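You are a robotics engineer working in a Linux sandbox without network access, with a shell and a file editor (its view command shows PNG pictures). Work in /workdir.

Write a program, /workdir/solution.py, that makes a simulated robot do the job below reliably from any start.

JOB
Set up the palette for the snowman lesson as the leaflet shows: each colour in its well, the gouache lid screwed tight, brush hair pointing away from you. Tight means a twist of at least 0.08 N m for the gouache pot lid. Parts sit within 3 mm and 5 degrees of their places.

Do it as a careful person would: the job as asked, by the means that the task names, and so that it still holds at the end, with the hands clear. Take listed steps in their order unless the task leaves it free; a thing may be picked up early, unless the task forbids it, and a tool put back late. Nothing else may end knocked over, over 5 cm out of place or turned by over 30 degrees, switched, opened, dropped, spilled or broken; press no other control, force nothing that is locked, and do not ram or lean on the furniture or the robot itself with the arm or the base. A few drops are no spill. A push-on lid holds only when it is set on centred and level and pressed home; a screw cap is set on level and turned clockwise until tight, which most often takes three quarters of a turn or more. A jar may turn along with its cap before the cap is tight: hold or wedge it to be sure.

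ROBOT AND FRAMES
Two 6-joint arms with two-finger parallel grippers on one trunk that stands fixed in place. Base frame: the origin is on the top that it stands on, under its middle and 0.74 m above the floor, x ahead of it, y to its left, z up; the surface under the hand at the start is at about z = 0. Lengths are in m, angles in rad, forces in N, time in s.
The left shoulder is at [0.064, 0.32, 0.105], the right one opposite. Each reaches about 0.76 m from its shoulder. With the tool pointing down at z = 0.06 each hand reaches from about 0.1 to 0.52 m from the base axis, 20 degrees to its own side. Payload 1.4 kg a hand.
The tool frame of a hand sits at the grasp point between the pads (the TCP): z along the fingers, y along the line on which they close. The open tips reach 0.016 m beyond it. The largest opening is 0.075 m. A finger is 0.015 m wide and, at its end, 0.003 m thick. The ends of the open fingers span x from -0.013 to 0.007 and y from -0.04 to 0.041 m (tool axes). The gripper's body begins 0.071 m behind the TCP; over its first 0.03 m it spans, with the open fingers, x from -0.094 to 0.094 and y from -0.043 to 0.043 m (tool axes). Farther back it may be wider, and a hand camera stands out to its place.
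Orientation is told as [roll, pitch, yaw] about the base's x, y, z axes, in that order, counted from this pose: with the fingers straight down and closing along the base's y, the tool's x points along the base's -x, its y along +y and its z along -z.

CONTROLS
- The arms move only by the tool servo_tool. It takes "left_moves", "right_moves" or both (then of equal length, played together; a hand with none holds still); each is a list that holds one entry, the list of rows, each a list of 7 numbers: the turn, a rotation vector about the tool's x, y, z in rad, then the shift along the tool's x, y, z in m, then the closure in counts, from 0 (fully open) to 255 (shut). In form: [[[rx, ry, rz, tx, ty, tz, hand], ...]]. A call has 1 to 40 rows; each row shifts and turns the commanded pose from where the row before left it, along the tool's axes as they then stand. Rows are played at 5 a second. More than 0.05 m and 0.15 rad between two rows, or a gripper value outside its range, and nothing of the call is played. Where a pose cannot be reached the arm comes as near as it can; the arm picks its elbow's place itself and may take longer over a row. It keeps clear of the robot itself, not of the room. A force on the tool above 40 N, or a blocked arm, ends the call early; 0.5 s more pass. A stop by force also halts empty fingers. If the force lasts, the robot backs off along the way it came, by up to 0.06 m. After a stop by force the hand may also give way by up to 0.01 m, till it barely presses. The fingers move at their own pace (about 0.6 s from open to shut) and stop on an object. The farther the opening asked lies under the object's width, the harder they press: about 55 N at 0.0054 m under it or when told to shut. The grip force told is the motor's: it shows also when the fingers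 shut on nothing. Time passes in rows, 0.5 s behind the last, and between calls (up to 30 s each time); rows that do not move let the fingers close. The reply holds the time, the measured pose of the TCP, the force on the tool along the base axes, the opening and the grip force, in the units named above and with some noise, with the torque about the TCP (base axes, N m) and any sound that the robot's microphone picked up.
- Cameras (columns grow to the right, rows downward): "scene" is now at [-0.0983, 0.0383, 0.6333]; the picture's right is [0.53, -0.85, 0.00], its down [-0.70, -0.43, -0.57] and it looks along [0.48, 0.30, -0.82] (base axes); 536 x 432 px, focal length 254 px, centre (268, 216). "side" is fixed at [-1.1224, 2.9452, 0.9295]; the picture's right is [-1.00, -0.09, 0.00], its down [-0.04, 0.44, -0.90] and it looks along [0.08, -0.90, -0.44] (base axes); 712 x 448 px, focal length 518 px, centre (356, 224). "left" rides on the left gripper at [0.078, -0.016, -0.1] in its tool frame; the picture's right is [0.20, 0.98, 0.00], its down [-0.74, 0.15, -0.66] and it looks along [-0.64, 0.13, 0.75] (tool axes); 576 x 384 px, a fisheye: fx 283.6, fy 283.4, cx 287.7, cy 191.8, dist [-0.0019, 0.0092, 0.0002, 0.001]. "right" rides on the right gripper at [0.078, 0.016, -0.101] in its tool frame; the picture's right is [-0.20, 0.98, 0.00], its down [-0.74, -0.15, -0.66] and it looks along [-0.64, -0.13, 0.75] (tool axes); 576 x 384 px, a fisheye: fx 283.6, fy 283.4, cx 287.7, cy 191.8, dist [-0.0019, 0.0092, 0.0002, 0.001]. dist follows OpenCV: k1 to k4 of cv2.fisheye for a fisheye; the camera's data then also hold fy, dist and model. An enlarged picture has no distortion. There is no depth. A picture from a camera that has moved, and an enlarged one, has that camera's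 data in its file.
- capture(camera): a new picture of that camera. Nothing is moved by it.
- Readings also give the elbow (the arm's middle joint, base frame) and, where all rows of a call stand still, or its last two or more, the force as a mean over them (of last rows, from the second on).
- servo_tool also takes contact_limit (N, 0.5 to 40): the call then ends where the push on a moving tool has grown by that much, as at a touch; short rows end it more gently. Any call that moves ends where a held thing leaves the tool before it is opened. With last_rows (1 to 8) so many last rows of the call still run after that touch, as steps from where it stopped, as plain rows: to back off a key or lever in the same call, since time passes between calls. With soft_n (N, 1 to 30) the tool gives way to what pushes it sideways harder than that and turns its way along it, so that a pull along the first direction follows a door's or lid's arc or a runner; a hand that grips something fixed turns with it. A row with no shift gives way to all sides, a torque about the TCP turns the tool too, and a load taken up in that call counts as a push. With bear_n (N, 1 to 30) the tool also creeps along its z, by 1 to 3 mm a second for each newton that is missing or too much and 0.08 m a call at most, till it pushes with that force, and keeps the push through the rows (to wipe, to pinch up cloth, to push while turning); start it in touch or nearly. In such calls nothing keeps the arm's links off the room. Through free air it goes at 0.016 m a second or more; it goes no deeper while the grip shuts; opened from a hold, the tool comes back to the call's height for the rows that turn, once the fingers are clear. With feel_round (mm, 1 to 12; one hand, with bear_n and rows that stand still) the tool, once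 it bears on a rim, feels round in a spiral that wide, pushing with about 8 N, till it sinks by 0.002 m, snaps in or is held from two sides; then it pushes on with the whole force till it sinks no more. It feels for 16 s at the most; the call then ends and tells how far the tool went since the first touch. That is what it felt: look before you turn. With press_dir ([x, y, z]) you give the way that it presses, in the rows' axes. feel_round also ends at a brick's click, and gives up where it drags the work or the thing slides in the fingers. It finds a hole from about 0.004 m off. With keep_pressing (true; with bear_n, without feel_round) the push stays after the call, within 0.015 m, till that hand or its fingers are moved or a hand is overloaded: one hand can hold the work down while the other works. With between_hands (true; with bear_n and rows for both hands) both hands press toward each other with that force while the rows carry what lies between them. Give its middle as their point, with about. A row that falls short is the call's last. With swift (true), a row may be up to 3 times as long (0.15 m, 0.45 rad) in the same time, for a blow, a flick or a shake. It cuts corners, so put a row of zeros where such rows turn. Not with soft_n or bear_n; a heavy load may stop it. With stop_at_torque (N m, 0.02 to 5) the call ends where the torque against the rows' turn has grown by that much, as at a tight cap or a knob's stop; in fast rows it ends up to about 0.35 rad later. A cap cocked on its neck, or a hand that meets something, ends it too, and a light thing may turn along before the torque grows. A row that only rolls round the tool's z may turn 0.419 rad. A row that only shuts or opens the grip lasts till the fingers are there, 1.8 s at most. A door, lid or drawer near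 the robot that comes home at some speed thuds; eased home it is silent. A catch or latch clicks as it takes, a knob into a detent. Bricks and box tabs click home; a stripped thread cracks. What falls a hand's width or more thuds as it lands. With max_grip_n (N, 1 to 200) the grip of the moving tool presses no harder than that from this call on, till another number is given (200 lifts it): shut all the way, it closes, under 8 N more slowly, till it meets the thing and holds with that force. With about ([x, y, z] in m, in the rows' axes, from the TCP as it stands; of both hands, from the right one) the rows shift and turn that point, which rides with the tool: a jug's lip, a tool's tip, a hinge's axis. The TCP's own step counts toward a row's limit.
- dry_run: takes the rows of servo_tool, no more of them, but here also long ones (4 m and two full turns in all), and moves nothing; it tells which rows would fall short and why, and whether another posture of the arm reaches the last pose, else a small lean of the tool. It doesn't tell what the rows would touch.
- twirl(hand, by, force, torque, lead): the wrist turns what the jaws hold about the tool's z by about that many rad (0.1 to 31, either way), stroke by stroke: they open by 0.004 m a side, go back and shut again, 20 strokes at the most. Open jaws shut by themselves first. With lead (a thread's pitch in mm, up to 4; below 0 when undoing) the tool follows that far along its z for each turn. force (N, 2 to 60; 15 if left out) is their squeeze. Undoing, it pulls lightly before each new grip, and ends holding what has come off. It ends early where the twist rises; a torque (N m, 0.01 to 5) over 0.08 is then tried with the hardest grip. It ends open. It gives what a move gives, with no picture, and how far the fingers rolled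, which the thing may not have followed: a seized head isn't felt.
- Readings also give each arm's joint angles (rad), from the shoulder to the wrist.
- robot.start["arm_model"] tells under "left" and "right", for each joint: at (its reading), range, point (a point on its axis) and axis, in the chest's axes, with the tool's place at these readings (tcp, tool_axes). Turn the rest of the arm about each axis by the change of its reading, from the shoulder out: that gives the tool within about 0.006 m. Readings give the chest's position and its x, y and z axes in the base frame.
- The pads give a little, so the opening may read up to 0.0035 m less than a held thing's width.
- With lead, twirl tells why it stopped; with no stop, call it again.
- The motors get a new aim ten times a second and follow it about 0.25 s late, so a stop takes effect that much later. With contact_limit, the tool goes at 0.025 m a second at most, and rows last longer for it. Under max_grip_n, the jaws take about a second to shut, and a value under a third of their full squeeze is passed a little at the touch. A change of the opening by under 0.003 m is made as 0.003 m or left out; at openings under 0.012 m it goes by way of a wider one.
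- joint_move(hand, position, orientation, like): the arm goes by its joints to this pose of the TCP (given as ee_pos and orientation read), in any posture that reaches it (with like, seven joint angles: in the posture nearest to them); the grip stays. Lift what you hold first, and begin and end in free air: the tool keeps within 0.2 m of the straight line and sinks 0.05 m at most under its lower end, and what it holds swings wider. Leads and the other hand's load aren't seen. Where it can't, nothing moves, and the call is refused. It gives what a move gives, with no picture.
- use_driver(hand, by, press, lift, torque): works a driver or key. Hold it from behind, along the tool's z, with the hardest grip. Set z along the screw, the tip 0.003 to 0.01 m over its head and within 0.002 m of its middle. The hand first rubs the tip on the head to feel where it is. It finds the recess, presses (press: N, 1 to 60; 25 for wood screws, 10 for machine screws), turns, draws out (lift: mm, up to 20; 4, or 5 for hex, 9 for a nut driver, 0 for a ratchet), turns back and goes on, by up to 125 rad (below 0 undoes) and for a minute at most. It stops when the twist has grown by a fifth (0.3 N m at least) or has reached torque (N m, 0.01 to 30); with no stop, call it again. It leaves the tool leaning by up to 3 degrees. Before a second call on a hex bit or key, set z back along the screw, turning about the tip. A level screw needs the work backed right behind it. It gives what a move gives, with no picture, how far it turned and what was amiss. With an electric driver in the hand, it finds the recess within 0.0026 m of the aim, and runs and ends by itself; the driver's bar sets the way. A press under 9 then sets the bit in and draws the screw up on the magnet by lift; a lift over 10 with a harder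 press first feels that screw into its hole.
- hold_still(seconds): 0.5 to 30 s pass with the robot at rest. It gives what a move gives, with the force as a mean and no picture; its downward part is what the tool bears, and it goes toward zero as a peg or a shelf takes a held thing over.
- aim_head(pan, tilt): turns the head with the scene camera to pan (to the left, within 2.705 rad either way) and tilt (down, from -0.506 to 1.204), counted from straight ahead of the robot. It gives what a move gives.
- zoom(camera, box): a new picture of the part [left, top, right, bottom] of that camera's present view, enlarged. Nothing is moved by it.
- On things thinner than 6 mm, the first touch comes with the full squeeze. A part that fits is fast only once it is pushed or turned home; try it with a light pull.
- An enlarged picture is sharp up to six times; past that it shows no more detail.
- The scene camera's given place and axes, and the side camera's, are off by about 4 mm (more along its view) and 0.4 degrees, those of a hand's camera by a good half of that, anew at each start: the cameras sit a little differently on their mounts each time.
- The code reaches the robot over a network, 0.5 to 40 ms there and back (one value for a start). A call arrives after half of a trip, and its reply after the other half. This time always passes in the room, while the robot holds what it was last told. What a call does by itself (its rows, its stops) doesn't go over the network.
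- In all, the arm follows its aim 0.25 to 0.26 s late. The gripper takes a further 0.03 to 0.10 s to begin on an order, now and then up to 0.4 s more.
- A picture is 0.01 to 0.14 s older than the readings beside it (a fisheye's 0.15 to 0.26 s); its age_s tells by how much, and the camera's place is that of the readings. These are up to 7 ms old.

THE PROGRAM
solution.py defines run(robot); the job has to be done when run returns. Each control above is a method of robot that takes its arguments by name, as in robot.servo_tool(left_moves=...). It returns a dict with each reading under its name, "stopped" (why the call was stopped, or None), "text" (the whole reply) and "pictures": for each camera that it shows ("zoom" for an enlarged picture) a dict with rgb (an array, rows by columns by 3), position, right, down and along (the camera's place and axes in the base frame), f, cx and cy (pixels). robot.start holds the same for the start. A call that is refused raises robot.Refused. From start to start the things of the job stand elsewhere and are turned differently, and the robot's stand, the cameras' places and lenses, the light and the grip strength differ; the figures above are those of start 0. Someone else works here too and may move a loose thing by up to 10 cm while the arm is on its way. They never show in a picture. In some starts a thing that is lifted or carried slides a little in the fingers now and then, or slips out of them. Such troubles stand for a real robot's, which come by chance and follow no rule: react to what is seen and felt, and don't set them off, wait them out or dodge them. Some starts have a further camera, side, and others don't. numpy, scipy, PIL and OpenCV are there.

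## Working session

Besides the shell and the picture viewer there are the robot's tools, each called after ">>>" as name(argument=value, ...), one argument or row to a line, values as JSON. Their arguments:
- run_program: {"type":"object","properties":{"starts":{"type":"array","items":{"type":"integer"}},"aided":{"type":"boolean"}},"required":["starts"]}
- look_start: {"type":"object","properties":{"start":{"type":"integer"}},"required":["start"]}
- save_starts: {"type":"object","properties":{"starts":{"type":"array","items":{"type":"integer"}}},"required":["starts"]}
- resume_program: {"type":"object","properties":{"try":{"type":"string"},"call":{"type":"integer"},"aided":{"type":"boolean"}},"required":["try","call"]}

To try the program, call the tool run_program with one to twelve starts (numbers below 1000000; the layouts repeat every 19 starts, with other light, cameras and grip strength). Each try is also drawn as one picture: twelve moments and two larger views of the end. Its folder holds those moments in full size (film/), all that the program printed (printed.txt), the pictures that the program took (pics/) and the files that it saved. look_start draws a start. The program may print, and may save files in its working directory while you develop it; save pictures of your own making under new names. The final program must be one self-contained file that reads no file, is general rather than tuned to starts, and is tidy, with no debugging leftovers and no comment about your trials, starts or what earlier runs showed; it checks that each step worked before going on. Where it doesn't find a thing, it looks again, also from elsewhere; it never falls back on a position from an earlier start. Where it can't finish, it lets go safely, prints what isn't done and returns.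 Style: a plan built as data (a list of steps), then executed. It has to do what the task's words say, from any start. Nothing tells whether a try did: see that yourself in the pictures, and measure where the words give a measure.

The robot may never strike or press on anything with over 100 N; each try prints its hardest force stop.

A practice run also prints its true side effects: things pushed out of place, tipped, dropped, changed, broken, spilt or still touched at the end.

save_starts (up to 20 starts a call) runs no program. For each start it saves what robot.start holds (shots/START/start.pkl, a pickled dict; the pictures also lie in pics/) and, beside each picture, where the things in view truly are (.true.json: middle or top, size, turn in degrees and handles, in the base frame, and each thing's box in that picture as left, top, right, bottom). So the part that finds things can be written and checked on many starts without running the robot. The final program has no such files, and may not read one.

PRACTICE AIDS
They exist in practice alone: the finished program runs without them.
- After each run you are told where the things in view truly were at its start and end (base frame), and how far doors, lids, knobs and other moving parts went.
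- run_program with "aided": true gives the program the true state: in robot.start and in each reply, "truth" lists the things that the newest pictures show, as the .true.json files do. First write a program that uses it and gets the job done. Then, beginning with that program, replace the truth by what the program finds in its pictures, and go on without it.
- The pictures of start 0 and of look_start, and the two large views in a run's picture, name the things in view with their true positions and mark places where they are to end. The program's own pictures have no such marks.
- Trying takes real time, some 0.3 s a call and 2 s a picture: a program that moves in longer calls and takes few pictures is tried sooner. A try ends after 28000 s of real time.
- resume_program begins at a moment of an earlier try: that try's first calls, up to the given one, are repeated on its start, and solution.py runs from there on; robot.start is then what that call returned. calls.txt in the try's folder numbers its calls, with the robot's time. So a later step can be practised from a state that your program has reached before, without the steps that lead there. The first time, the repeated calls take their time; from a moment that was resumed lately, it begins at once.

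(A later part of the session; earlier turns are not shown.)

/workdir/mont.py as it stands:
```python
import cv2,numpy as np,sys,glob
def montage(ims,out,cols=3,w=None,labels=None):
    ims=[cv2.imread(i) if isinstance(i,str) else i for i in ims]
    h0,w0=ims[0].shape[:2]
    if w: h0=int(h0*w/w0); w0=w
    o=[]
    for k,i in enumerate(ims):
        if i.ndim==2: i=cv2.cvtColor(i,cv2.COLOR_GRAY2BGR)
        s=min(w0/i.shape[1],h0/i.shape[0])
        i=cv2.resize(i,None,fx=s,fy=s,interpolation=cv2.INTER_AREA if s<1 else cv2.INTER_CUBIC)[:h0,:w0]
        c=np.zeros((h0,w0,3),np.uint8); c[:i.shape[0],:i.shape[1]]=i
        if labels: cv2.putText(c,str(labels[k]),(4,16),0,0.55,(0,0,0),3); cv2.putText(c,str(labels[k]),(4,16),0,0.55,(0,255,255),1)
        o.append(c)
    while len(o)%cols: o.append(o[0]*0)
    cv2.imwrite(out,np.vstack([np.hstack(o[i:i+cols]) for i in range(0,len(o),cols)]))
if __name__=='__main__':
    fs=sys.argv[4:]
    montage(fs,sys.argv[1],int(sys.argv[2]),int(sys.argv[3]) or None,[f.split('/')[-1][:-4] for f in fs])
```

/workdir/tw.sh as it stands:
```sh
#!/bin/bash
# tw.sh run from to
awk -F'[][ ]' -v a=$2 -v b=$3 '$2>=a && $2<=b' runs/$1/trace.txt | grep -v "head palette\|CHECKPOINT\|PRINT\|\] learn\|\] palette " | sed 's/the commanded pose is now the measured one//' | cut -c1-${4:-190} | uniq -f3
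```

```bash
cd /workdir && sed -n 1,330p src/i_job.py
```

```text
# -------------------------------------------------------------------- the job

def parts():
    """The leaflet: each part with its colour, in percent of the palette's white, and its place."""
    colours = {"leaf green": (34, 72, 17), "lemon": (110, 102, 10), "orange": (110, 54, 14), "ochre": (89, 71, 32),
               "turquoise": (19, 72, 75), "cobalt": (21, 36, 90), "violet": (48, 24, 74), "grey": (59, 62, 66),
               "sienna": (48, 28, 19), "red": (99, 19, 17), "rose": (108, 51, 78), "black": (23, 22, 22)}
    floor = -WELL_DEPTH
    return [Thing(name + " pan", PAN, colour, (*well, floor)) for (name, colour), well in zip(colours.items(), PAN_WELLS)] + [
        Thing("mixing dish", DISH, (37, 48, 74), (*DISH_WELL, floor), -np.pi / 2),
        Thing("gouache pot", POT, (115, 118, 120), (*POT_WELL, floor)),
        Thing("dipper", DIPPER, (32, 33, 34), (*DIPPER_WELL, floor)),
        Thing("lid", LID, (33, 34, 36), (*POT_WELL, floor + 0.04), entry=0.006, sink=0.0045),
        Thing("wash brush", WASH_BRUSH, (22, 51, 51), (0, CRADLES[0], 0.0155), entry=POST_TOP - 0.0155),
        Thing("round brush", ROUND_BRUSH, (61, 19, 18), (0.0009, CRADLES[1], 0.0146), entry=POST_TOP - 0.0146)]


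GRIP_FORCE, TOUCH_FORCE = 20, 8
LID_TORQUE, THREAD_PITCH, STROKE = 0.15, 0.003, 3.8
ATTEMPTS = 20
SPIRAL = [pose(radius * rot(turn * Z) @ X) for radius, turn in np.linspace((0.8 * MM, 0), (2.2 * MM, 4 * np.pi), 17)]
PARKED = [(heading, 0.24, 0.16, 0.2) for heading in (1.3, 0.9, 0.5, 0.2, 0.0)]
SWUNG_BACK, SWUNG_IN = [(2.3, 0.45, 0.17, 0.55)], [(-0.5, 0.42, 0.17, 0.5)]
SURVEY_POSTURES = [(SWUNG_BACK, SWUNG_BACK), (SWUNG_IN, SWUNG_BACK), (SWUNG_BACK, SWUNG_IN)]
SCOUTING = grid(np.arange(-1.6, 2.1, 0.6), (0.2,)).tolist() + grid(np.arange(1.4, -1.1, -0.4), (0.37,)).tolist()
SURVEY_TILES = grid((-0.23, 0.05), (-0.4, -0.19, 0.02, 0.23, 0.44), (0,))


class Job:
    def __init__(self, robot):
        self.robot = robot
        self.arms = [Arm(robot, side) for side in ("left", "right")]
        self.things = {thing.name: thing for thing in parts()}
        self.desk = self.head = self.head_error = self.white = None
        self.desk_doubted = self.lid_tight = False

    # ---- moving about

    def travel(self, arm, tool):
        goal = arm.solve(tool, 0.005)
        path = None if goal is None else way_to(self.desk, arm, goal)
        if path is None:
            raise Trouble("the %s arm has no free way" % arm.side)
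        reason = arm.follow(path)
        if reason:
            raise Trouble("the %s arm was stopped on its way: %s" % (arm.side, reason))

    def has_room(self, arm, tool):
        joints = arm.solve(tool)
        return joints is not None and room_at(arm, joints, WIDEST, self.desk.obstacles(arm)) > 0.015

    def take_posture(self, arm, postures):
        """Takes the first of these postures for which there is room."""
        for posture in postures:
            tool = polar(arm, *posture)
            if gap(arm.tool, tool)[0] < 0.03:
                return
            if self.has_room(arm, tool):
                return self.travel(arm, tool)

    def back_off(self, arm):
        """Gets a hand out from between things; it keeps only what it has a known hold on."""
        if arm.load is not None and arm.opening < arm.load.kind.width - 6 * MM:
            arm.load.frame, arm.load = None, None
        if arm.load is None and arm.closure == 255:
            arm.open_to(arm.opening + 6 * MM)
            arm.play(arm.still(1))
        tool = arm.tool
        way = Z if arm.load else -tool[:3, 2]
        for height in (0.1, 0.085, 0.07):
            path = arm.straight(pose((height - tool[2, 3]) / max(way[2], 0.6) * way) @ tool)
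            if tool[2, 3] < height - 0.01 and path is not None:
                arm.follow(path, 0.4)
                return

    def employ(self, arm):
        for other in self.arms:
            if other is not arm:
                self.take_posture(other, PARKED)
        if len(arm.sightings) < 3:
            self.calibrate(arm)

    # ---- the head's camera

    def orient(self):
        """Finds the palette and turns the head to it."""
        view = View(self.robot.start["pictures"]["scene"])
        for pan in (None, 0.5, -0.5, 0.0):
            if pan is not None:
                self.robot.aim_head(pan=pan, tilt=0.95)
                view = View(self.robot.capture(camera="scene")["pictures"]["scene"])
            fit = best_fit([find_palette(view, [pose(point, rot(yaw * Z)) for yaw in np.arange(-9, 10, 3) * DEG], 0.07)
                            for point in grid((0.27, 0.4), np.arange(-0.5, 0.51, 0.125), (PALETTE_TOP,))], np.eye(4))
            if fit.score > 0.7:
                break
        else:
            raise Trouble("the palette is not to be seen")
        palette = pose(view.on_level(view.project(fit.frame[:3, 3]), PALETTE_TOP), rot(yaw_of(fit.frame) * Z))
        self.desk = Desk(palette, list(self.things.values()), self.arms)
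        sight = apply(palette, (-0.08, 0.05, 0)) - view.frame[:3, 3] * [1, 0, 1]
        self.robot.aim_head(pan=float(np.arctan2(sight[1], sight[0])), tilt=float(np.arctan2(-sight[2], norm(sight[:2]))))
        self.head = View(self.robot.capture(camera="scene")["pictures"]["scene"])
        return True

    def head_view(self, point, radius):
        box = self.head.box(point, radius, self.head.size[0] / self.head.size[1])
        view = View(self.robot.zoom(camera="scene", box=box)["pictures"]["zoom"])
        if self.head_error is not None:
            view.frame = self.head_error @ view.frame
        view.white = self.white
        self.desk.hide_robot(view)
        return view

    def check_palette(self):
        """The first time this ties the head's camera to the palette; later it follows a palette that has moved."""
        desk = self.desk
        view = self.head_view(desk.palette[:3, 3], 0.24)
        guesses = [desk.palette @ turned(yaw * Z) for yaw in np.arange(-10, 11, 2) * DEG]
        fit = find_palette(view.without(desk.hulls(view)), guesses, 0.1)
        if fit.score < 0.6:
            raise Trouble("the palette is not to be seen")
        if self.head_error is None:
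            self.head_error, self.white = desk.palette @ inv(fit.frame), white_of(view, fit.frame)
            return
        seen = pose(view.on_level(view.project(fit.frame[:3, 3]), PALETTE_TOP), rot(yaw_of(fit.frame) * Z))
        shift, turn = gap(seen, desk.palette)
        if shift > 2 * MM or turn > 0.6 * DEG:
            for thing in desk.things:
                if thing.placed:
                    thing.frame = seen @ inv(desk.palette) @ thing.frame
            desk.palette = seen

    def sweep_for(self, views, tilts, wanted):
        samples = {id(thing.kind): thing for thing in wanted if tilts in [LEVEL, TIPPED] + falls_of(thing.kind)}
        return [sighting for thing in samples.values() for sighting in sweep(self.desk, views, thing, tilts)]

    def survey(self, wanted, thorough=True):
        """Looks over the desk with the head's camera, the arms out of its way, till these things are clearly seen."""
        rounds, sightings, unseen = [], [], wanted
        for postures in SURVEY_POSTURES if thorough else SURVEY_POSTURES[:1]:
            if not unseen:
                return
            for arm, posture in sorted(zip(self.arms, postures), key=lambda pair: pair[1] is SWUNG_IN):
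                self.take_posture(arm, posture + PARKED)
            self.check_palette()
            rounds.append([self.head_view(point, 0.19) for point in apply(self.desk.origin, SURVEY_TILES)])
            for tilts in (LEVEL, TIPPED):
                sightings += self.sweep_for(rounds[-1], tilts, unseen)
                unseen = set(wanted) - set(claim(self.desk, sightings))
        for views in rounds * thorough:
            sightings += self.sweep_for(views, FALLEN, unseen) + self.sweep_for(views, INVERTED, unseen)
            unseen = set(wanted) - set(claim(self.desk, sightings))

    def look_round(self):
        self.survey(self.desk.things)
        return True

    def find(self, thing):
        """Looks for a thing with the head's camera, and then from close by with the hands'."""
        self.survey([thing])
        for arm, (heading, radius) in itertools.product(self.arms, SCOUTING):
            if thing.frame is not None and not (thing.doubtful and len(thing.refuted) > 1):
                return
            tool = polar(arm, heading, radius, 0.16, 0.25)
            if self.desk.covers(tool[:3, 3], 0.05) and self.has_room(arm, tool):
                self.employ(arm)
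                self.travel(arm, tool)
                view = arm.look()
                views = [view.without(self.desk.hulls(view))]
                claim(self.desk, [sighting for tilts in (LEVEL, TIPPED, FALLEN, INVERTED)
                                  for sighting in self.sweep_for(views, tilts, [thing])])
        if thing.frame is None:
            thing.refuted.clear()
            raise Trouble("the %s is nowhere to be seen" % thing.name, ATTEMPTS // 2)

    # ---- the hands' cameras

    def calibrate(self, arm):
        """Learns the errors of an arm's readings from views of its fingers and of the palette."""
        arm.open_to(WIDEST)
        fingers_found = False
        for spin, height, lean, aside in ((0, 0.14, 0.15, 0), (0.7, 0.11, 0.0, 0.06), (-0.7, 0.12, 0.35, -0.06),
                                          (0.3, 0.13, 0.3, 0), (-0.3, 0.13, 0.1, 0)):
            sight = (apply(self.desk.palette, (-0.02, aside, 0)) - arm.chain.base) * [1, 1, 0]
            far = np.clip((norm(sight) - 0.4) / 0.2, 0, 1)
            turn = rot((np.arctan2(sight[1], sight[0]) + spin * (1 - 0.4 * far)) * Z)
            offset = sight - 0.06 * turn @ X
            offset *= np.clip(norm(offset), 0.22, 0.4) / norm(offset)
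            self.travel(arm, pose(arm.chain.base + offset + height * Z, turn @ rot(-(lean + 0.2 * far) * Y) @ FINGERS_DOWN))
            fingers_found = fingers_found or arm.find_fingers()
            if fingers_found:
                view = arm.look()
                fit = self.palette_in([view], arm, True)
                if fit.score > 0.6:
                    arm.white = white_of(view, fit.frame) if arm.white is None else arm.white
                    arm.learn(inv(arm.tool) @ fit.frame, fit.covariance, self.desk.palette)
            if len(arm.sightings) >= 3:
                return
        raise Trouble("the %s hand's camera does not make out its fingers and the palette" % arm.side)

    def palette_in(self, views, arm, afar=False, guess=None):
        """Fits the palette in pictures from this hand, the widest first."""
        desk = self.desk
        views = [view.without(desk.hulls(view)) for view in views]
        guess = desk.palette if guess is None else guess
        if afar:
            guesses = [guess @ turned(yaw * Z) for yaw in np.arange(-9, 10, 1.5) * DEG]
            if not arm.sightings:
                guesses = [arm.tool @ inv(tool) @ guess for tool in arm.possible_tools()]
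            guess = find_palette(views[0], guesses, 0.03).frame
        spread = np.repeat([3 * MM, 1 * DEG], 3) * (3 if afar else 1)
        fit = refine(views[:1], palette_edges, guess, guess, spread, (8, 5, 3))
        return refine(views, palette_edges, fit.frame, guess, spread, (5, 3, 2, 2))

    def examine(self, arm, thing):
        """Takes a close look at a loose thing and its neighbours."""
        desk, kind, before = self.desk, thing.kind, thing.frame
        view = arm.look(thing.middle, 0.065 + kind.half[0])
        clear = view.without(desk.hulls(view, thing))
        guesses = [raised(before, height) @ turned(yaw * Z) for yaw in np.arange(-6, 7, 3) * DEG for height in (-0.004, 0.004)]
        fit = best_fit([] if is_brush(kind) else [pinpoint(clear, kind.edges, guesses, 0.025, CLOSE_UP)], before)
        fit = close_fit(desk, clear, kind, thing.middle, fit)
        middle, colour = middle_of(kind, fit.frame), colour_of(view, kind, fit.frame)
        likelier = [other for other in desk.things if other.kind is kind and not other.placed and not has_fallen(fit.frame)
                    and mismatch(other, colour) < mismatch(thing, colour) - 0.5]
        if fit.score < 0.5 or fit.seen < 0.3 or likelier or any(
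                norm(other.middle - middle) < 0.012 for other in desk.lying(thing)):
            thing.refute()
            raise Trouble("the %s is not where it was seen" % thing.name)
        thing.frame, thing.doubtful = aligned(kind, fit.frame, before), False
        shift = thing.middle - middle_of(kind, before)
        for other in desk.lying(thing):
            if not other.placed and not is_brush(other.kind) and norm(other.middle - thing.middle) < 0.085:
                fit = pinpoint(view, other.kind.edges, [pose(share * shift) @ other.frame for share in (0, 1)], 0.012, CLOSE_UP)
                if fit.score > LIKELY and fit.seen > 0.5:
                    other.frame = fit.frame

    def inspect_load(self, arm):
        """Measures how the thing sits in the fingers; gives the picture."""
        thing = arm.load
        kind, guess = thing.kind, arm.tool @ arm.hold
        view = arm.look(middle_of(kind, guess), 0.045 + 0.8 * kind.half[0])
        fit = fit_in_hand(view, thing, guess, arm.tool @ pose(PAD * Z))
        if fit.score < 0.45:
            raise Trouble("the %s is not to be seen in the fingers" % thing.name)
        thing.frame = aligned(kind, fit.frame, guess)
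        arm.hold = inv(arm.tool) @ thing.frame
        return view

    # ---- picking and putting

    def approach(self, thing, homeward):
        """Brings a hand over the thing; gives the transfer that holds up to a close look."""
        transfer = Planner(self.desk, thing).next_transfer(homeward)
        for _ in range(3):
            if transfer is None:
                break
            arm = transfer.arm
            self.employ(arm)
            arm.open_to(WIDEST)
            thing.missed.append(transfer.pick.tool)
            self.travel(arm, hover_of(transfer.pick.tool, thing, thing.frame))
            thing.missed.pop()
            if gap(thing.frame, self.desk.palette @ thing.home)[0] < 0.015 and self.confirm(arm, thing):
                break
            self.examine(arm, thing)
            planner = Planner(self.desk, thing)
            transfer = planner.renewed(transfer) or planner.next_transfer(homeward)
            if transfer and transfer.arm is arm:
                shift, turn = gap(arm.tool, hover_of(transfer.pick.tool, thing, thing.frame))
                if shift < 0.02 and turn < 25 * DEG:
                    return transfer
        return None

    def pick(self, thing, transfer):
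        arm, tool = transfer.arm, transfer.pick.tool
        thing.missed.append(tool)
        self.grasp(arm, thing, tool, transfer.pick.opening)
        miss = apply(inv(arm.tool), tool[:3, 3]) * [1, 0, 1]
        arm.load, arm.hold, arm.mishaps = thing, pose(miss) @ inv(transfer.grip), 0
        arm.slide(raised(arm.tool, 0.01), lifted_of(tool, thing, thing.frame))
        self.check_grip(arm)
        thing.missed.pop()

    def grasp(self, arm, thing, tool, opening):
        hover = hover_of(tool, thing, thing.frame)
        arm.open_to(opening)
        arm.slide(hover)
        arm.slide(between(tool, hover, 0.5), speed=0.4)
        arm.slide(tool, speed=0.12, contact_limit=TOUCH_FORCE)
        if gap(arm.tool, tool)[0] > 3.5 * MM:
            raise Trouble("the fingers met something on the way to the %s" % thing.name)
        arm.open_to(0)
        arm.play(arm.still(2), max_grip_n=GRIP_FORCE)
        if not -5 * MM < arm.opening - thing.kind.width < 0.3 * thing.kind.width:
            raise Trouble("the fingers did not close on the %s" % thing.name)

    def check_grip(self, arm):
        if arm.opening < arm.load.kind.width - 6 * MM:
            raise Trouble("the %s has slipped out of the fingers" % arm.load.name)

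    def release(self, arm):
        """Opens a little and draws the fingers back."""
        thing, tool = arm.load, arm.tool
        thing.frame = tool @ arm.hold
        arm.open_to(max(arm.opening, thing.kind.width) + 2 * Planner.PUT_GAPS[0])
        arm.play(arm.still(1))
        arm.load = None
        hover = hover_of(tool, thing, thing.frame)
        arm.slide(between(tool, hover, 0.45), speed=0.4)
        arm.open_to(WIDEST)
        arm.slide(hover)

    def carry(self, arm, frame):
        """Brings the load over this pose and looks whether it can still be set down there; gives the picture."""
        thing, hold = arm.load, arm.hold
        self.travel(arm, lifted_of(frame @ inv(hold), thing, frame))
        self.check_grip(arm)
        view = self.inspect_load(arm)
        self.check_hold(arm, hold, frame)
        return view

    def check_hold(self, arm, hold, frame):
        thing = arm.load
        shift, turn = gap(hold, arm.hold)
        if (shift > 5 * MM or turn > 6 * DEG) and not access(arm, self.desk.obstacles(arm), thing, frame, inv(arm.hold),
                                                             Planner.PUT_GAPS):
            raise Trouble("the %s has shifted in the fingers" % thing.name)

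    def rest(self, arm, frame):
```

```bash
cd /workdir && sed -n 330,625p src/i_job.py; cat devtail.py; cat build.py
```

```text
    def rest(self, arm, frame):
        """Sets the load down at a resting place."""
        thing = arm.load
        self.carry(arm, frame)
        tool = frame @ inv(arm.hold)
        arm.slide(raised(tool, 0.035))
        arm.slide(raised(tool, 0.007), speed=0.12, contact_limit=TOUCH_FORCE)
        arm.slide(raised(tool, -0.008), speed=0.04, contact_limit=5)
        self.check_grip(arm)
        if arm.tool[2, 3] > tool[2, 3] + 0.011:
            self.desk.blocked.append(frame[:3, 3])
            raise Trouble("something lies where the %s was to rest" % thing.name)
        self.release(arm)
        thing.frame = settled(self.desk, thing.kind, thing.frame)

    def unload(self, arm):
        """Sets the load down on a free spot however it is held, or else right under the hand."""
        thing, hold = arm.load, arm.hold
        turns = [rot(yaw * Z) @ (arm.tool @ hold)[:3, :3] for yaw in np.arange(0, 360, 30) * DEG]
        for frame in itertools.chain.from_iterable(Planner(self.desk, thing).spots(turns)):
            over = raised(frame @ inv(hold), 0.04)
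            if self.has_room(arm, over) and arm.straight(raised(over, -0.05), start=over):
                with contextlib.suppress(Trouble):
                    self.travel(arm, over)
                break
        drop = apply(arm.tool @ hold, thing.skin)[:, 2].min() + 0.005
        arm.slide(raised(arm.tool, -drop), speed=0.08, contact_limit=TOUCH_FORCE)
        self.release(arm)
        thing.frame = settled(self.desk, thing.kind, thing.frame)

    def line_up(self, arm, home):
        """Carries the load to its place; gives the palette's pose as this hand sees it."""
        desk = self.desk
        close = self.carry(arm, desk.palette @ home)
        views = [arm.look(), close]
        fit = self.palette_in(views, arm)
        if fit.score < 0.6:
            fit = self.palette_in(views, arm, True)
        if fit.score < 0.6 or gap(fit.frame, desk.palette)[0] > 0.012:
            self.desk_doubted = True
            raise Trouble("the palette is not where it was seen")
        seen = inv(arm.tool) @ fit.frame
        arm.learn(seen, fit.covariance, desk.palette)
        return arm.tool @ seen

    def take_aim(self, arm, palette, home, height):
        """Holds the load at this height over its place till it is seen to be steady; gives the palette's pose."""
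        desk, thing = self.desk, arm.load
        for _ in range(4):
            hold = arm.hold
            arm.slide(raised(palette @ home, height) @ inv(hold), speed=0.2)
            self.check_grip(arm)
            view = self.inspect_load(arm)
            palette = refine([view.without(desk.hulls(view))], palette_edges, palette, palette,
                             np.repeat([1 * MM, 0.15 * DEG], 3), (8, 5, 3, 2, 2)).frame
            self.check_hold(arm, hold, palette @ home)
            if norm(apply(hold, thing.skin) - apply(arm.hold, thing.skin), axis=1).max() < 2 * MM:
                break
        return palette

    def insert(self, arm, home):
        """Lowers the load into its place. Where it catches on the rim, it is circled under a light push."""
        def over(height):
            return raised(palette @ home, height) @ inv(arm.hold)

        def goes_down():
            arm.slide(over(-1.2 * MM), speed=0.06, contact_limit=TOUCH_FORCE)
            self.check_grip(arm)
            return arm.tool[2, 3] < over(2.8 * MM)[2, 3]

        palette, entry = self.line_up(arm, home), arm.load.entry
        arm.slide(over(entry + 0.016))
        for _ in range(4):
            palette = self.take_aim(arm, palette, home, entry + 0.006)
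            arm.slide(over(entry + 0.003), speed=0.1)
            if goes_down():
                return
            pushing = over(arm.tool[2, 3] - over(1.2 * MM)[2, 3])
            arm.slide(*(offset @ pushing for offset in SPIRAL), pushing, speed=0.03)
            if goes_down():
                return
            arm.slide(over(entry + 0.011), speed=0.2)
        self.desk_doubted = True
        raise Trouble("the %s does not go into its place" % arm.load.name)

    def confirm(self, arm, thing):
        """Looks from the hand whether the thing sits in its place."""
        desk, kind = self.desk, thing.kind
        view = arm.look(thing.middle, 0.06 + kind.half[0])
        view.frame = desk.palette @ inv(self.palette_in([view], arm).frame) @ view.frame
        view = view.without(desk.hulls(view, thing))
        home = aligned(kind, desk.palette @ thing.home, thing.frame)
        fit = fit_in_place(view, thing, home)
        if fit.score < LIKELY or not is_brush(kind):
            fit = close_fit(desk, view, kind, thing.middle, fit)
        thing.placed = fit.score > 0.45 and is_home(thing, fit.frame, home)
        if fit.score > 0.45:
            thing.frame = fit.frame
        return thing.placed

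    # ---- the lid

    def turn_lid(self, arm, angle):
        """Turns the lid along its thread, clockwise if above zero, as far as the wrist goes.

        Gives how far it went, and whether the twist stopped it."""
        tool, first = arm.tool, arm.joints[5]
        centre, path = pose((tool @ arm.hold)[:3, 3]), []
        for count, turn in enumerate(np.sign(angle) * np.arange(0.03, abs(angle), 0.095)):
            sunk = min(0.5 * count, 1) * MM + THREAD_PITCH * turn / (2 * np.pi)
            joints = arm.solve(raised(centre @ turned(-turn * Z) @ inv(centre) @ tool, -sunk))
            if joints is None:
                break
            path.append(joints)
        reason = arm.play(arm.rows(path), stop_at_torque=LID_TORQUE * (1 if angle > 0 else 4))
        return abs(arm.joints[5] - first), reason is not None

    def stroke(self, lid):
        """Grips the lid on the pot and turns it once; tells whether it has come to a firm stop."""
        planner = Planner(self.desk, lid)
        seats = planner.seats(planner.keys)
        if not seats:
            raise Trouble("no hand can turn the lid")
        (arm, index), seat = min(seats.items(), key=lambda item: item[1].cost)
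        self.employ(arm)
        arm.open_to(WIDEST)
        self.travel(arm, hover_of(seat.tool, lid, lid.frame))
        if not self.confirm(arm, lid):
            raise Trouble("the lid does not sit on the pot")
        grip = planner.grips[index]
        self.grasp(arm, lid, pose(lid.frame[:3, 3], seat.frame[:3, :3]) @ grip, lid.kind.width + 0.012)
        arm.load, arm.hold = lid, inv(grip)
        try:
            firm = self.turn_lid(arm, STROKE)[1]
            if firm:
                slack, firm = self.turn_lid(arm, 1.0)
                firm = firm and slack < 0.5
        finally:
            self.release(arm)
        if not self.confirm(arm, lid):
            raise Trouble("the lid does not sit on the pot")
        return firm

    # ---- the steps; each tells whether it is done

    def place(self, name):
        thing = self.things[name]
        if thing.kind is LID and not self.things["gouache pot"].placed:
            raise Trouble("the gouache pot is not in its well")
        if not thing.placed:
            self.advance(thing)
        return thing.placed

    def tighten(self, name):
        """Turns the lid till it stops firmly with its thread used up."""
        lid = self.things[name]
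        if self.place(name) and not self.lid_tight:
            firm = self.stroke(lid)
            sunk = (self.desk.palette @ lid.home)[2, 3] - lid.frame[2, 3]
            self.lid_tight = firm and sunk > lid.sink - 1.5 * MM
        return self.lid_tight

    def advance(self, thing, homeward=True):
        """Makes one transfer: home if the grip allows it, else to a resting place."""
        desk = self.desk
        arm = next((arm for arm in self.arms if arm.load is thing), None)
        transfer = None
        if arm is None:
            if thing.frame is None:
                self.find(thing)
            for other in lying_on(desk, thing):
                return self.advance(other, False)
            transfer = self.approach(thing, homeward)
            if thing.placed:
                return
            if transfer is None:
                other = hindrance(desk, thing) if homeward else None
                if other is None:
                    if thing.doubtful:
                        thing.refute()
                    thing.doubtful = self.desk_doubted = True
                    raise Trouble("no hand gets at the %s" % thing.name)
                return self.advance(other, False)
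            arm = transfer.arm
            self.pick(thing, transfer)
        if transfer is None or transfer.pick.askew or arm.opening > thing.kind.width + 1 * MM:
            self.inspect_load(arm)
            transfer = Planner(desk, thing).next_transfer(homeward, arm)
            if transfer is None:
                return self.unload(arm)
        if not transfer.home:
            return self.rest(arm, transfer.put.frame)
        self.insert(arm, inv(desk.palette) @ transfer.put.frame)
        try:
            if thing.kind is LID:
                self.turn_lid(arm, STROKE)
        finally:
            self.release(arm)
        if not self.confirm(arm, thing):
            raise Trouble("the %s does not sit in its place" % thing.name)

    def clear_hands(self):
        for arm in self.arms:
            self.back_off(arm)
            if arm.load is not None:
                self.unload(arm)
        for arm in self.arms:
            self.take_posture(arm, PARKED)

    def review(self):
        """Looks at the palette with the head's camera; what is not seen in its place counts as undone."""
        desk = self.desk
        for arm in self.arms:
            self.take_posture(arm, SWUNG_BACK + PARKED)
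        self.check_palette()
        views = [self.head_view(apply(desk.palette, (0, side, 0.01)), 0.125) for side in (0.095, -0.095)]
        for thing in desk.things:
            if thing.placed and not (thing.kind is POT and self.things["lid"].placed):
                view = views[int(thing.home[1, 3] < 0)]
                home = desk.palette @ thing.home
                fit = fit_in_place(view.without(desk.hulls(view, thing)), thing, home)
                thing.placed = (fit.score > 0.5 and is_home(thing, fit.frame, home, 1.5)
                                and mismatch(thing, colour_of(view, thing.kind, fit.frame)) < 1.2)
        return True

    def recover(self, troubles):
        """Frees the hands after a trouble, and looks over the desk anew if the troubles go on."""
        for arm in self.arms:
            self.back_off(arm)
            arm.mishaps += 1
            if arm.load is not None and arm.mishaps > 2:
                self.unload(arm)
        if self.desk is not None and (self.desk_doubted or troubles % 3 == 0):
            self.desk_doubted = False
            self.survey([thing for thing in self.desk.lying() if not thing.placed], False)
            self.check_palette()

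    def carry_out(self, step):
        """Works at a step till it is done or the attempts are used up."""
        attempts, troubles, pending = 0, 0, False
        while attempts < ATTEMPTS:
            try:
                if pending:
                    pending = False
                    self.recover(troubles)
                for arm in self.arms:
                    if arm.load is not None and (arm.load.name,) != step.arguments:
                        self.advance(arm.load, False)
                if step.action(self, *step.arguments):
                    return True
                attempts += 1
            except (Trouble, self.robot.Refused) as trouble:
                print("%s: %s" % (step.words, trouble))
                attempts, troubles, pending = attempts + getattr(trouble, "attempts", 1), troubles + 1, True
        with contextlib.suppress(Trouble, self.robot.Refused):
            self.recover(1)
        return False


# ------------------------------------------------------------------- the plan

Step = namedtuple("Step", "words action arguments")


def make_plan():
    """The leaflet's steps in its order."""
    plan = []
    for thing in parts():
        plan.append(Step("put the %s in its place" % thing.name, Job.place, (thing.name,)))
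        if thing.kind is LID:
            plan.append(Step("screw the lid tight", Job.tighten, (thing.name,)))
    return plan


PREPARATION = [Step("find the palette", Job.orient, ()), Step("look over the desk", Job.look_round, ())]
REVIEW = Step("look over the palette", Job.review, ())


def run(robot):
    job, plan = Job(robot), make_plan()
    undone = plan
    if all(job.carry_out(step) for step in PREPARATION):
        for step in plan + [REVIEW]:
            job.carry_out(step)
        undone = [step for step in plan if not job.carry_out(step)]
        with contextlib.suppress(Trouble, robot.Refused):
            job.clear_hands()
    for step in undone:
        print("Not done:", step.words)
    if not undone:
        print("The palette is set up.")
# ======== development only
import pickle,time,traceback,sys,os
np.set_printoptions(suppress=True,linewidth=200)
class Dev:
    robot=None; job=None; fits=[]; t0=time.time(); lines=open('trace.txt','w'); shots=0
def say(*a):
    print('[%d %.0fs %.0f]'%(Dev.robot.calls,Dev.robot.clock,time.time()-Dev.t0),*a,file=Dev.lines,flush=True)
class Logged:
    def __init__(s,robot,calls=0):
        s._r=robot; s.start=robot.start; s.Refused=robot.Refused; s.calls=calls; s.clock=0; s.truth={}; s.log=[]; s.see(robot.start)
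    def see(s,r):
        s.clock=r.get('clock',s.clock)
        for x in r.get('truth') or []: s.truth[x['name']]=x
    def __getattr__(s,n):
        def f(**k):
            r=getattr(s._r,n)(**k); s.calls+=1; s.see(r)
            s.log.append((s.calls,n,k,{a:b for a,b in r.items() if a not in('pictures','truth')}))
            if r.get('stopped') and 'as much as was asked' not in r['stopped']: say('   STOPPED',r['stopped'])
            t=r.get('text','')
            if 'ound' in t or 'heard' in t: say('   TEXT',[l for l in t.splitlines() if 'ound' in l or 'heard' in l])
            return r
        return f
def six(F): return '(%s | %s)'%(' '.join('%.1f'%(v*1e3) for v in F[:3,3]),' '.join('%.1f'%(v/DEG) for v in rotvec(F)))
TRUE_NAMES={'round brush':'crimson sable brush','wash brush':'teal wash brush','gouache pot':'square gouache pot','dipper':'steel dipper'}
def true_of(thing):
    return Dev.robot.truth.get(TRUE_NAMES.get(thing.name,thing.name.replace(' pan',' paint pan')))
def true_text(thing):
    x=true_of(thing)
    if not x: return ''
    off=round((Dev.job.desk.origin[1,3]-.285)/.05)*.05
    c=np.array(x.get('centre',x.get('middle',(0,0,0))))-[.35,.285+off,PALETTE_TOP]-middle_of(thing.kind,thing.home)
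    return 'TRUE rel home %s yaw %s tilt %s'%((c*1e3).round(1),x.get('yaw'),x.get('tilt'))
def true_err(thing):
    x=true_of(thing)
    if not x: return ''
    off=round((Dev.job.desk.origin[1,3]-.285)/.05)*.05
    return 'ERR %s'%((apply(inv(Dev.job.desk.origin),thing.middle)-(np.array(x['centre'])-[.35,.285+off,PALETTE_TOP]))*1e3).round(1)
_aligned=aligned
def aligned(*a):
    Dev.fit=Dev.last; return _aligned(*a)
def keep(view,tag,**data):
    Dev.shots+=1
    d=dict(view.__dict__); d['image']=None; d['spread']={}; d['rgb']=cv2.imencode('.jpg',view.rgb,[1,97,cv2.IMWRITE_JPEG_SAMPLING_FACTOR,cv2.IMWRITE_JPEG_SAMPLING_FACTOR_444])[1]; d['hidden']=cv2.imencode('.png',view.hidden)[1]
    os.makedirs('views',exist_ok=True)
    pickle.dump(dict(view=d,state=state(Dev.job),truth=dict(Dev.robot.truth),**data),open('views/%04d_%s.pkl'%(Dev.robot.calls,tag),'wb'))
ARM_KEYS='mishaps errors footing sightings closure hold aim reading opening joints mount_error stated_mount white reply'.split()
def state(job):
    return dict(arms=[{**{k:getattr(a,k) for k in ARM_KEYS if k!='reply'},'load':a.load and a.load.name} for a in job.arms],
        things={n:dict(frame=t.frame,placed=t.placed,doubtful=t.doubtful,refuted=list(t.refuted),missed=list(t.missed)) for n,t in job.things.items()},
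        desk=job.desk and (job.desk.origin,job.desk.palette),head_error=job.head_error,white=job.white,calls=Dev.robot.calls)
def restore(job,st):
    for a,d in zip(job.arms,st['arms']): a.__dict__.update(d); a.load=d['load'] and job.things[d['load']]
    for n,d in st['things'].items(): job.things[n].__dict__.update(d)
    job.desk=Desk(st['desk'][0],list(job.things.values()),job.arms); job.desk.palette=st['desk'][1]; job.head_error=st['head_error']; job.white=st['white']
def checkpoint(tag):
    os.makedirs('states',exist_ok=True)
    pickle.dump(state(Dev.job),open('states/%04d.pkl'%Dev.robot.calls,'wb')); say('CHECKPOINT',tag)
def begin(robot,resume=None):
    """resume: (run folder, call)"""
    Dev.robot=R=Logged(robot)
    if resume:
        base=resume[0]
        R.start=pickle.load(open('/workdir/runs/%s/start.pkl'%base,'rb'))
    pickle.dump(dict(R.start),open('start.pkl','wb'))
    Dev.job=job=Job(R)
    if resume:
        restore(job,pickle.load(open('/workdir/runs/%s/states/%04d.pkl'%resume,'rb')))
        R.calls=resume[1]; job.head=View(R.capture(camera='scene')['pictures']['scene'])
    return job
def finish():
    pickle.dump(Dev.robot.log,open('log.pkl','wb'))
def wrap_method(cls,name,after=None,before=None):
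    f=getattr(cls,name)
    def g(s,*a,**k):
        if before: before(s,*a,**k)
        try: r=f(s,*a,**k)
        except Trouble as e:
            if not hasattr(e,'told'): e.told=1; say('TROUBLE in',name,':',e)
            raise
        if after: after(r,s,*a,**k)
        return r
    setattr(cls,name,g)
_refine=refine
def refine(*a,**k):
    f=_refine(*a,**k); Dev.last=f; return f
_best=best_fit
def best_fit(*a):
    f=_best(*a); Dev.last=f; return f
wrap_method(Arm,'look',lambda r,s,*a:keep(r,s.side+('_zoom' if a else '_wide')))
wrap_method(Job,'head_view',lambda r,s,*a:keep(r,'head'))
wrap_method(Arm,'find_fingers',lambda r,s:say('fingers',s.side,r,'%.2f'%Dev.last.score,six(s.mount_error)))
wrap_method(Arm,'learn',lambda r,s,seen,c,p:say('learn',s.side,(s.errors*np.r_[[1/DEG]*8,[1e3]*3]).round(1),'res',six(inv(p)@s.tool@seen)))
wrap_method(Job,'palette_in',lambda r,s,*a,**k:say('palette %.2f seen %.2f'%(r.score,r.seen),six(inv(s.desk.palette)@r.frame)))
def _ex_before(s,arm,t): Dev.before=t.frame
wrap_method(Job,'examine',lambda r,s,arm,t:say('examine',t.name,'moved',((t.middle-middle_of(t.kind,Dev.before))*1e3).round(1),'%.1f deg'%(gap(t.frame,Dev.before)[1]/DEG),'tilt %.1f'%(tilt_of(t.frame)/DEG),'z %.1f'%(t.frame[2,3]*1e3),'score %.2f'%Dev.fit.score,true_err(t)),_ex_before)
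def _il_before(s,arm): Dev.before=arm.hold
wrap_method(Job,'inspect_load',lambda r,s,arm:say('load %.2f/%.2f'%(Dev.last.score,Dev.last.seen),'change (tool axes)',((arm.hold[:3,3]-Dev.before[:3,3])*1e3).round(1),(rotvec(arm.hold@inv(Dev.before))/DEG).round(1),'y %.1f'%(apply(arm.hold,arm.load.kind.pinch)[1]*1e3),'w %.1f'%(arm.opening*1e3),true_text(arm.load)),_il_before)
def _slide(r,s,*frames,**k):
    frame=frames[-1]
    if k.get('speed',.5)>.3: return
    e=s.tool@inv(frame); say('   miss',((s.tool[:3,3]-frame[:3,3])*1e3).round(1),(rotvec(e)/DEG).round(1),'F',s.reply[s.side+'_contact_force'],'STOP' if r else '',true_text(s.load) if s.load else '')
wrap_method(Arm,'slide',_slide)
def _tr(r,s,*a):
    sl=lambda x:np.arccos(np.clip(-x.tool[2,2],-1,1))/DEG
    say('plan',s.thing.name,r and '%s cost %.1f slant %.0f/%.0f open %.0f home %s skew %.0f to %s'%(r.arm.side,r.cost,sl(r.pick),sl(r.put),r.pick.opening*1e3,r.home,gap(r.pick.tool,r.pick.frame@r.grip)[1]/DEG,six(r.put.frame)))
wrap_method(Planner,'next_transfer',_tr)
wrap_method(Job,'pick',lambda _,s,t,r:say('picked',t.name,'w %.1f'%(r.arm.opening*1e3),r.arm.reply[r.arm.side+'_gripper_force']))
wrap_method(Job,'confirm',lambda r,s,arm,t:say('CONFIRMED' if r else 'NOT CONFIRMED',t.name,'%.2f'%Dev.last.score,six(inv(s.desk.palette@t.home)@aligned(t.kind,t.frame,s.desk.palette@t.home)),true_text(t)))
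wrap_method(Job,'survey',lambda r,s,*a,**k:say('surveyed; missing',[t.name for t in s.desk.things if t.frame is None],'doubtful',[t.name for t in s.desk.lying() if t.doubtful],'tilted',[(t.name,round(tilt_of(t.frame)/DEG)) for t in s.desk.lying() if tilt_of(t.frame)>.15]))
wrap_method(Job,'check_palette',lambda r,s:say('head palette %.2f'%Dev.last.score,six(s.desk.palette)))
for _n in('travel','rest','insert','line_up','release','calibrate','place','advance','take_aim','carry','find','grasp','stroke'): wrap_method(Job,_n)
wrap_method(Job,'turn_lid',lambda r,s,arm,a:say('turn_lid %.2f %s'%r,'F',arm.reply[arm.side+'_contact_force'],'M',arm.reply[arm.side+'_moment'],'w %.1f'%(arm.opening*1e3),'tool',six(inv(s.desk.palette@arm.load.home)@arm.tool@arm.hold),true_text(s.things['gouache pot'])))
wrap_method(Job,'unload',None,lambda s,arm:say('UNLOAD',arm.load.name))
wrap_method(Job,'review',lambda r,s:say('REVIEW undone',[t.name for t in s.desk.things if not t.placed]))
def _co(r,s,step):
    say('STEP',step.words,'done' if r else 'FAILED')
    if s.desk and Dev.robot.calls>getattr(Dev,'at',0): checkpoint(step.words); Dev.at=Dev.robot.calls
wrap_method(Job,'carry_out',_co)
_run,_Job=run,Job
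def run(robot):
    job=begin(robot,globals().get('RESUME')); Job.__init__=lambda s,r:(s.__dict__.update(job.__dict__),setattr(Dev,'job',s))[1]
    try: _run(job.robot)
    except Exception: say('CRASH',traceback.format_exc()); _print('CRASH',traceback.format_exc().splitlines()[-1])
    say('END'); finish()
_print=print
def print(*a,**k):
    if 'file' in k: return _print(*a,**k)
    say('PRINT',*a)
    if str(a[0]).startswith(('Not done','The palette is set')): _print(*a)
"""build.py [dev]: writes solution.py"""
import sys,glob
src=''.join(open(f).read() for f in sorted(glob.glob('/workdir/src/*.py')))
if len(sys.argv)>1: src+='\n\n'+open('/workdir/devtail.py').read()+'\n'+(open(sys.argv[1]).read() if sys.argv[1]!='dev' else '')
open('/workdir/solution.py','w').write(src)
compile(src,'solution.py','exec'); print(len(src.splitlines()),'lines')
```

```bash
cd /workdir && cat dev.py | head -60; ./tw.sh 023_start69 255 290 | cut -c1-220 | head -40; ls runs/023_start69/views | sed -n '60,110p' | tr '\n' ' '
```

```text
import sys,glob,pickle,importlib
def source(upto='z'):
    return ''.join(open(f).read() for f in sorted(glob.glob('/workdir/src/*.py')) if f.split('/')[-1][0]<=upto)
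open('/workdir/v/_all.py','w').write(source())
sys.path.insert(0,'/workdir/v')
from _all import *
from mont import montage
np.set_printoptions(suppress=True,linewidth=200)
def load(run): return pickle.load(open(glob.glob('/workdir/runs/'+run+'/log.pkl')[0],'rb'))
def views(log):
    out=[];last=None
    for n,k,r in log:
        if 'left_ee_pos' in r: last=r
        if n in('zoom','capture'):
            c=View(list(r['pictures'].values())[0]); c.name=k['camera']; c.kind=n; c.reading=last; out.append(c)
    return out
def draw(v,model,frame,im=None,k=2,col=None):
    if im is None: im=cv2.resize(v.rgb[:,:,::-1],None,fx=k,fy=k,interpolation=cv2.INTER_CUBIC)
    e,uv,n=imaged(v,model,frame)
    ok=v.shows(uv); e,uv,n=e[ok],uv[ok],n[ok]
    if len(e)==0: return im
    d,c=find_edges(v,e,uv,n,2)
    for p,dd,cc in zip(uv,d,c): cv2.circle(im,tuple(np.round(((p+.5)*k-.5)*16).astype(int)),18,col or ((0,255,0) if cc>0.03 and abs(dd)<1 else (0,0,255)),-1,cv2.LINE_AA,4)
    return im
def crop(v,im,frame,r=0.04,k=2):
    c=(v.project(frame[:3,3])*k).astype(int); h=int(r*v.scale(frame[:3,3])*k)
    return cv2.getRectSubPix(im,(2*h,2*h),(float(c[0]),float(c[1])))
def plane(v,frame,a,b,ra,rb,res=0.0001,gain=1):
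    """rectify the plane through frame origin spanned by a (right), b (up); 5 mm grid"""
    A,B=np.meshgrid(np.arange(ra[0],ra[1],res),np.arange(rb[1],rb[0],-res))
    o=np.clip(sample(v.rgb,v.project(apply(frame,A[...,None]*a+B[...,None]*b)))*float(gain),0,255).astype(np.uint8)[:,:,::-1].copy()
    for x in np.arange(np.ceil(ra[0]*200),ra[1]*200):
        for y in np.arange(np.ceil(rb[0]*200),rb[1]*200):
            cv2.circle(o,(int(round((x/200-ra[0])/res)),int(round((rb[1]-y/200)/res))),3 if x==0 and y==0 else 1,(0,0,255),-1)
    return o
def shot(run,call):
    """a kept view with the job's state at that moment"""
    f=glob.glob('/workdir/runs/%s/views/%04d_*.pkl'%(run,call))[0]; d=pickle.load(open(f,'rb')); v=View.__new__(View); v.gate=None; v.__dict__.update(d['view'])
    v.rgb=cv2.imdecode(v.rgb,1); v.hidden=cv2.imdecode(v.hidden,0); v.image=cv2.GaussianBlur(v.rgb.astype(np.float32),(0,0),0.7)
    class R: start=pickle.load(open(f.split('/views')[0]+'/start.pkl','rb')); Refused=Exception
    job=Job(R); st=d['state']
    for a,e in zip(job.arms,st['arms']): a.__dict__.update(e); a.footing=e.get('footing',pose(a.errors[6:9])); a.errors=np.r_[a.errors,0,0][:11]; a.load=e['load'] and job.things[e['load']]
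    for n,e in st['things'].items(): job.things[n].__dict__.update(e)
    job.desk=Desk(st['desk'][0],list(job.things.values()),job.arms); job.desk.palette=st['desk'][1]; job.white=st['white']; job.truth=d['truth']
    return v,job
def six(F): return '(%s | %s)'%(' '.join('%.1f'%(v*1e3) for v in F[:3,3]),' '.join('%.1f'%(v/DEG) for v in rotvec(F)))
def tinted(v,im):
    m=cv2.resize(v.hidden,im.shape[1::-1],interpolation=cv2.INTER_NEAREST); c,_=cv2.findContours(m,cv2.RETR_LIST,cv2.CHAIN_APPROX_SIMPLE); cv2.drawContours(im,c,-1,(255,128,0),1); return im
[255 454s 835]    miss [0.7 0.5 0.8] [-0.1  0.1 -0.2] F [-0.4, -0.7, 0.7]  
[257 458s 839] picked grey pan w 33.5 15.9
[259 463s 845] load 0.85/0.72 change (tool axes) [-0.  -0.4  2. ] [1.2 0.2 0.1] y 0.0 w 33.5 TRUE rel home [ 0.  2. 40.] yaw 0.0 tilt 1
[262 465s 850]    miss [ 0.2 -0.   0.7] [ 0.3 -0.1 -0.2] F [-0.4, -0.1, -0.6]  TRUE rel home [ 0.  0. 17.] yaw 0.0 tilt 1
[263 465s 852] load 0.93/0.64 change (tool axes) [-0.1  0.1  0.5] [-0.   0.1  0.2] y 0.1 w 33.5 TRUE rel home [ 0.  0. 17.] yaw 0.0 tilt 1
[264 466s 853]    miss [-0.2  0.2 -0.4] [0.1 0.1 0.2] F [0.8, -0.2, 0.6]  TRUE rel home [-1.  0. 14.] yaw 0.0 tilt 1
[265 468s 855]    miss [0.2 0.1 0.6] [0.2 0.  0.2] F [-1.1, 0.3, -0.3]  TRUE rel home [ 0. -1.  1.] yaw 1.0 tilt 1
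[269 472s 860] CONFIRMED grey pan 0.86 (-0.6 -0.5 1.7 | 0.7 -0.6 0.6) TRUE rel home [0. 0. 0.] yaw 1.0 tilt 0
[269 472s 860] STEP put the grey pan in its place done
[269 472s 860] plan sienna pan right cost 1.0 slant 3/20 open 50 home True skew 0 to (274.8 -177.2 14.0 | -0.0 -0.0 -179.3)
[271 480s 870] examine sienna pan moved [-1.4  3.6  1.5] 22.7 deg tilt 3.3 z 6.0 score 0.91 ERR [0.9 4.8 6. ]
[271 480s 870] plan sienna pan right cost 1.5 slant 23/20 open 50 home True skew 0 to (274.8 -177.2 14.0 | -0.0 -0.0 -179.3)
[271 480s 871] TROUBLE in travel : the right arm has no free way
[272 483s 874] plan sienna pan left cost 1.6 slant 20/20 open 41 home True skew 0 to (274.8 -177.2 14.0 | 0.0 0.0 0.7)
[272 483s 876] TROUBLE in travel : the right arm has no free way
[272 483s 876] plan sienna pan left cost 1.6 slant 20/20 open 41 home True skew 0 to (274.8 -177.2 14.0 | 0.0 0.0 0.7)
[272 483s 879] TROUBLE in travel : the right arm has no free way
[273 491s 888] plan sienna pan left cost 1.6 slant 20/20 open 41 home True skew 0 to (274.8 -177.2 14.0 | 0.0 0.0 0.7)
[273 491s 890] TROUBLE in travel : the right arm has no free way
[273 491s 891] plan sienna pan left cost 1.6 slant 20/20 open 41 home True skew 0 to (274.8 -177.2 14.0 | 0.0 0.0 0.7)
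[273 491s 893] TROUBLE in travel : the right arm has no free way
[273 491s 896] plan sienna pan left cost 1.6 slant 20/20 open 41 home True skew 0 to (274.8 -177.2 14.0 | 0.0 0.0 0.7)
[273 491s 898] TROUBLE in travel : the right arm has no free way
[273 491s 899] plan sienna pan left cost 1.6 slant 20/20 open 41 home True skew 0 to (274.8 -177.2 14.0 | 0.0 0.0 0.7)
[273 491s 901] TROUBLE in travel : the right arm has no free way
[273 491s 904] plan sienna pan left cost 1.6 slant 20/20 open 41 home True skew 0 to (274.8 -177.2 14.0 | 0.0 0.0 0.7)
[273 491s 906] TROUBLE in travel : the right arm has no free way
[273 491s 906] plan sienna pan left cost 1.6 slant 20/20 open 41 home True skew 0 to (274.8 -177.2 14.0 | 0.0 0.0 0.7)
[273 491s 908] TROUBLE in travel : the right arm has no free way
[273 491s 911] plan sienna pan left cost 1.6 slant 20/20 open 41 home True skew 0 to (274.8 -177.2 14.0 | 0.0 0.0 0.7)
[273 491s 913] TROUBLE in travel : the right arm has no free way
[273 491s 913] plan sienna pan left cost 1.6 slant 20/20 open 41 home True skew 0 to (274.8 -177.2 14.0 | 0.0 0.0 0.7)
[273 491s 915] TROUBLE in travel : the right arm has no free way
[273 491s 918] plan sienna pan left cost 1.6 slant 20/20 open 41 home True skew 0 to (274.8 -177.2 14.0 | 0.0 0.0 0.7)
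[273 491s 920] TROUBLE in travel : the right arm has no free way
[273 491s 921] plan sienna pan left cost 1.6 slant 20/20 open 41 home True skew 0 to (274.8 -177.2 14.0 | 0.0 0.0 0.7)
[273 491s 923] TROUBLE in travel : the right arm has no free way
[273 491s 926] plan sienna pan left cost 1.6 slant 20/20 open 41 home True skew 0 to (274.8 -177.2 14.0 | 0.0 0.0 0.7)
[273 491s 928] TROUBLE in travel : the right arm has no free way
[273 491s 928] STEP put the sienna pan in its place FAILED
0194_head.pkl 0195_head.pkl 0196_head.pkl 0197_head.pkl 0200_left_zoom.pkl 0207_left_zoom.pkl 0216_right_zoom.pkl 0223_right_zoom.pkl 0224_right_wide.pkl 0227_right_zoom.pkl 0233_right_zoom.pkl 0236_left_zoom.pkl 0243_left_zoom.pkl 0252_right_zoom.pkl 0259_right_zoom.pkl 0260_right_wide.pkl 0263_right_zoom.pkl 0269_right_zoom.pkl 0271_right_zoom.pkl 0276_right_zoom.pkl 0283_right_zoom.pkl 0284_right_wide.pkl 0287_right_zoom.pkl 0293_right_zoom.pkl 0296_left_zoom.pkl 0303_left_zoom.pkl 0312_right_zoom.pkl 0319_right_zoom.pkl 0320_right_wide.pkl 0323_right_zoom.pkl 0329_right_zoom.pkl 0331_right_zoom.pkl 0338_right_zoom.pkl 0339_right_wide.pkl 0342_right_zoom.pkl 0348_right_zoom.pkl 0350_right_zoom.pkl 0357_right_zoom.pkl 0358_right_wide.pkl 0361_right_zoom.pkl 0367_right_zoom.pkl 0369_right_zoom.pkl 0371_right_zoom.pkl 0373_right_zoom.pkl 0380_right_zoom.pkl 0381_right_wide.pkl 0384_right_zoom.pkl 0390_right_zoom.pkl 0392_right_zoom.pkl 0399_right_zoom.pkl 0400_right_wide.pkl 
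```

```bash
cd /workdir && cat t76.py t78.py t62.py
```

```text
from h import *
rows=[]
for run in sorted(glob.glob('runs/02[023]_*'))+sorted(glob.glob('runs/01[0-9]_*')):
    try: log=pickle.load(open(run+'/log.pkl','rb')); st=pickle.load(open(run+'/start.pkl','rb'))
    except Exception as e: continue
    class R: start=st
    job=Job(R)
    for e in log:
        if len(e)!=4: break
        c,n,k,r=e
        if n!='servo_tool': continue
        arm=job.arms['right_moves' in k]; arm.note(r)
        txt=r['text']; touch="on the robot's body" in txt or 'blocked' in txt
        q=np.array(r[arm.side+'_joint angles'])[JOINTS]
        rad=norm((arm.reading[:3,3]-arm.chain.base)[:2])
        if rad<0.2 or touch: rows.append((run[5:],c,arm.side,touch,q,r[arm.side+'_width'],rad,arm,re.findall(r'\([^()]*body[^()]*\)',txt)))
print(len(rows))
pickle.dump([x[:7] for x in rows],open('v/near.pkl','wb'))
for run,c,side,touch,q,w,rad,arm,why in rows:
    if touch:
        F=arm.chain.forward(q); sh,el=arm.chain.skeleton(q)[:2]
        d=arm.from_upper_arm(q,HAND_BODY); i=d.argmin(); cam=arm.from_upper_arm(q,CAMERA_BALL[None,:3]*[1,arm.sign,1])[0]
        P=apply(F,HAND_BODY); db=norm((P-arm.chain.base)[:,:2],axis=1); j=db.argmin()
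        print(run,c,side,q.round(2),'w %.0f r %.0f z %.0f'%(w*1e3,rad*1e3,F[2,3]*1e3),'upper %.0f at'%(d[i]*1e3),(HAND_BODY[i]*1e3).round(),'cam %.0f'%(cam*1e3),'base axis %.0f z %.0f'%(db[j]*1e3,P[j,2]*1e3),'shoulder in tool',(apply(inv(F),sh)*1e3).round(),why[-1][:40] if why else '')
from h import *
rows=pickle.load(open('v/near.pkl','rb'))
class R: start=pickle.load(open('runs/023_start63/start.pkl','rb'))
job=Job(R); out=[]
for run,c,side,touch,q,w,rad in rows:
    arm=job.arms[side=='right']; F=arm.chain.forward(q); sh,el=arm.chain.skeleton(q)[:2]
    S=apply(inv(F),sh); E=apply(inv(F),el); b=unit(E-S)
    ref=np.array([-.03,0,-.07]); p=S+max((ref-S)@b,0)*b
    d=arm.from_upper_arm(q,HAND_BODY[:45]).min()
    out.append((d,run,c,side,touch or (run,c)==('023_start63',40),q,w,S,p))
out.sort(key=lambda x:x[0]); last=set()
for d,run,c,side,touch,q,w,S,p in out:
    key=(run,tuple((q/.15).round()),touch)
    if key in last or d>.097: continue
    last.add(key)
    print('%3.0f'%(d*1e3),run,c,side[0],'TOUCH' if touch else '     ',q.round(2),'w %.0f'%(w*1e3),'S',(S*1e3).round(),'nearest',(p*1e3).round())
import pickle,sys,re
import numpy as np
for a in sys.argv[1:]:
    run,cs=a.split(':'); log=pickle.load(open('runs/%s/log.pkl'%run,'rb'))
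    for c,n,k,r in log:
        if str(c) in cs.split(','):
            side='left' if 'left_moves' in k else 'right'
            print(run,c,n,{a:(len(b[0]) if 'moves' in a else b) for a,b in k.items()},r[side+'_ee_pos'],r[side+'_joint angles'])
            print('    ',' | '.join(l for l in r['text'].splitlines() if not re.match(r'(left|right)_|clock|chest|head|picture',l))[:330])
```

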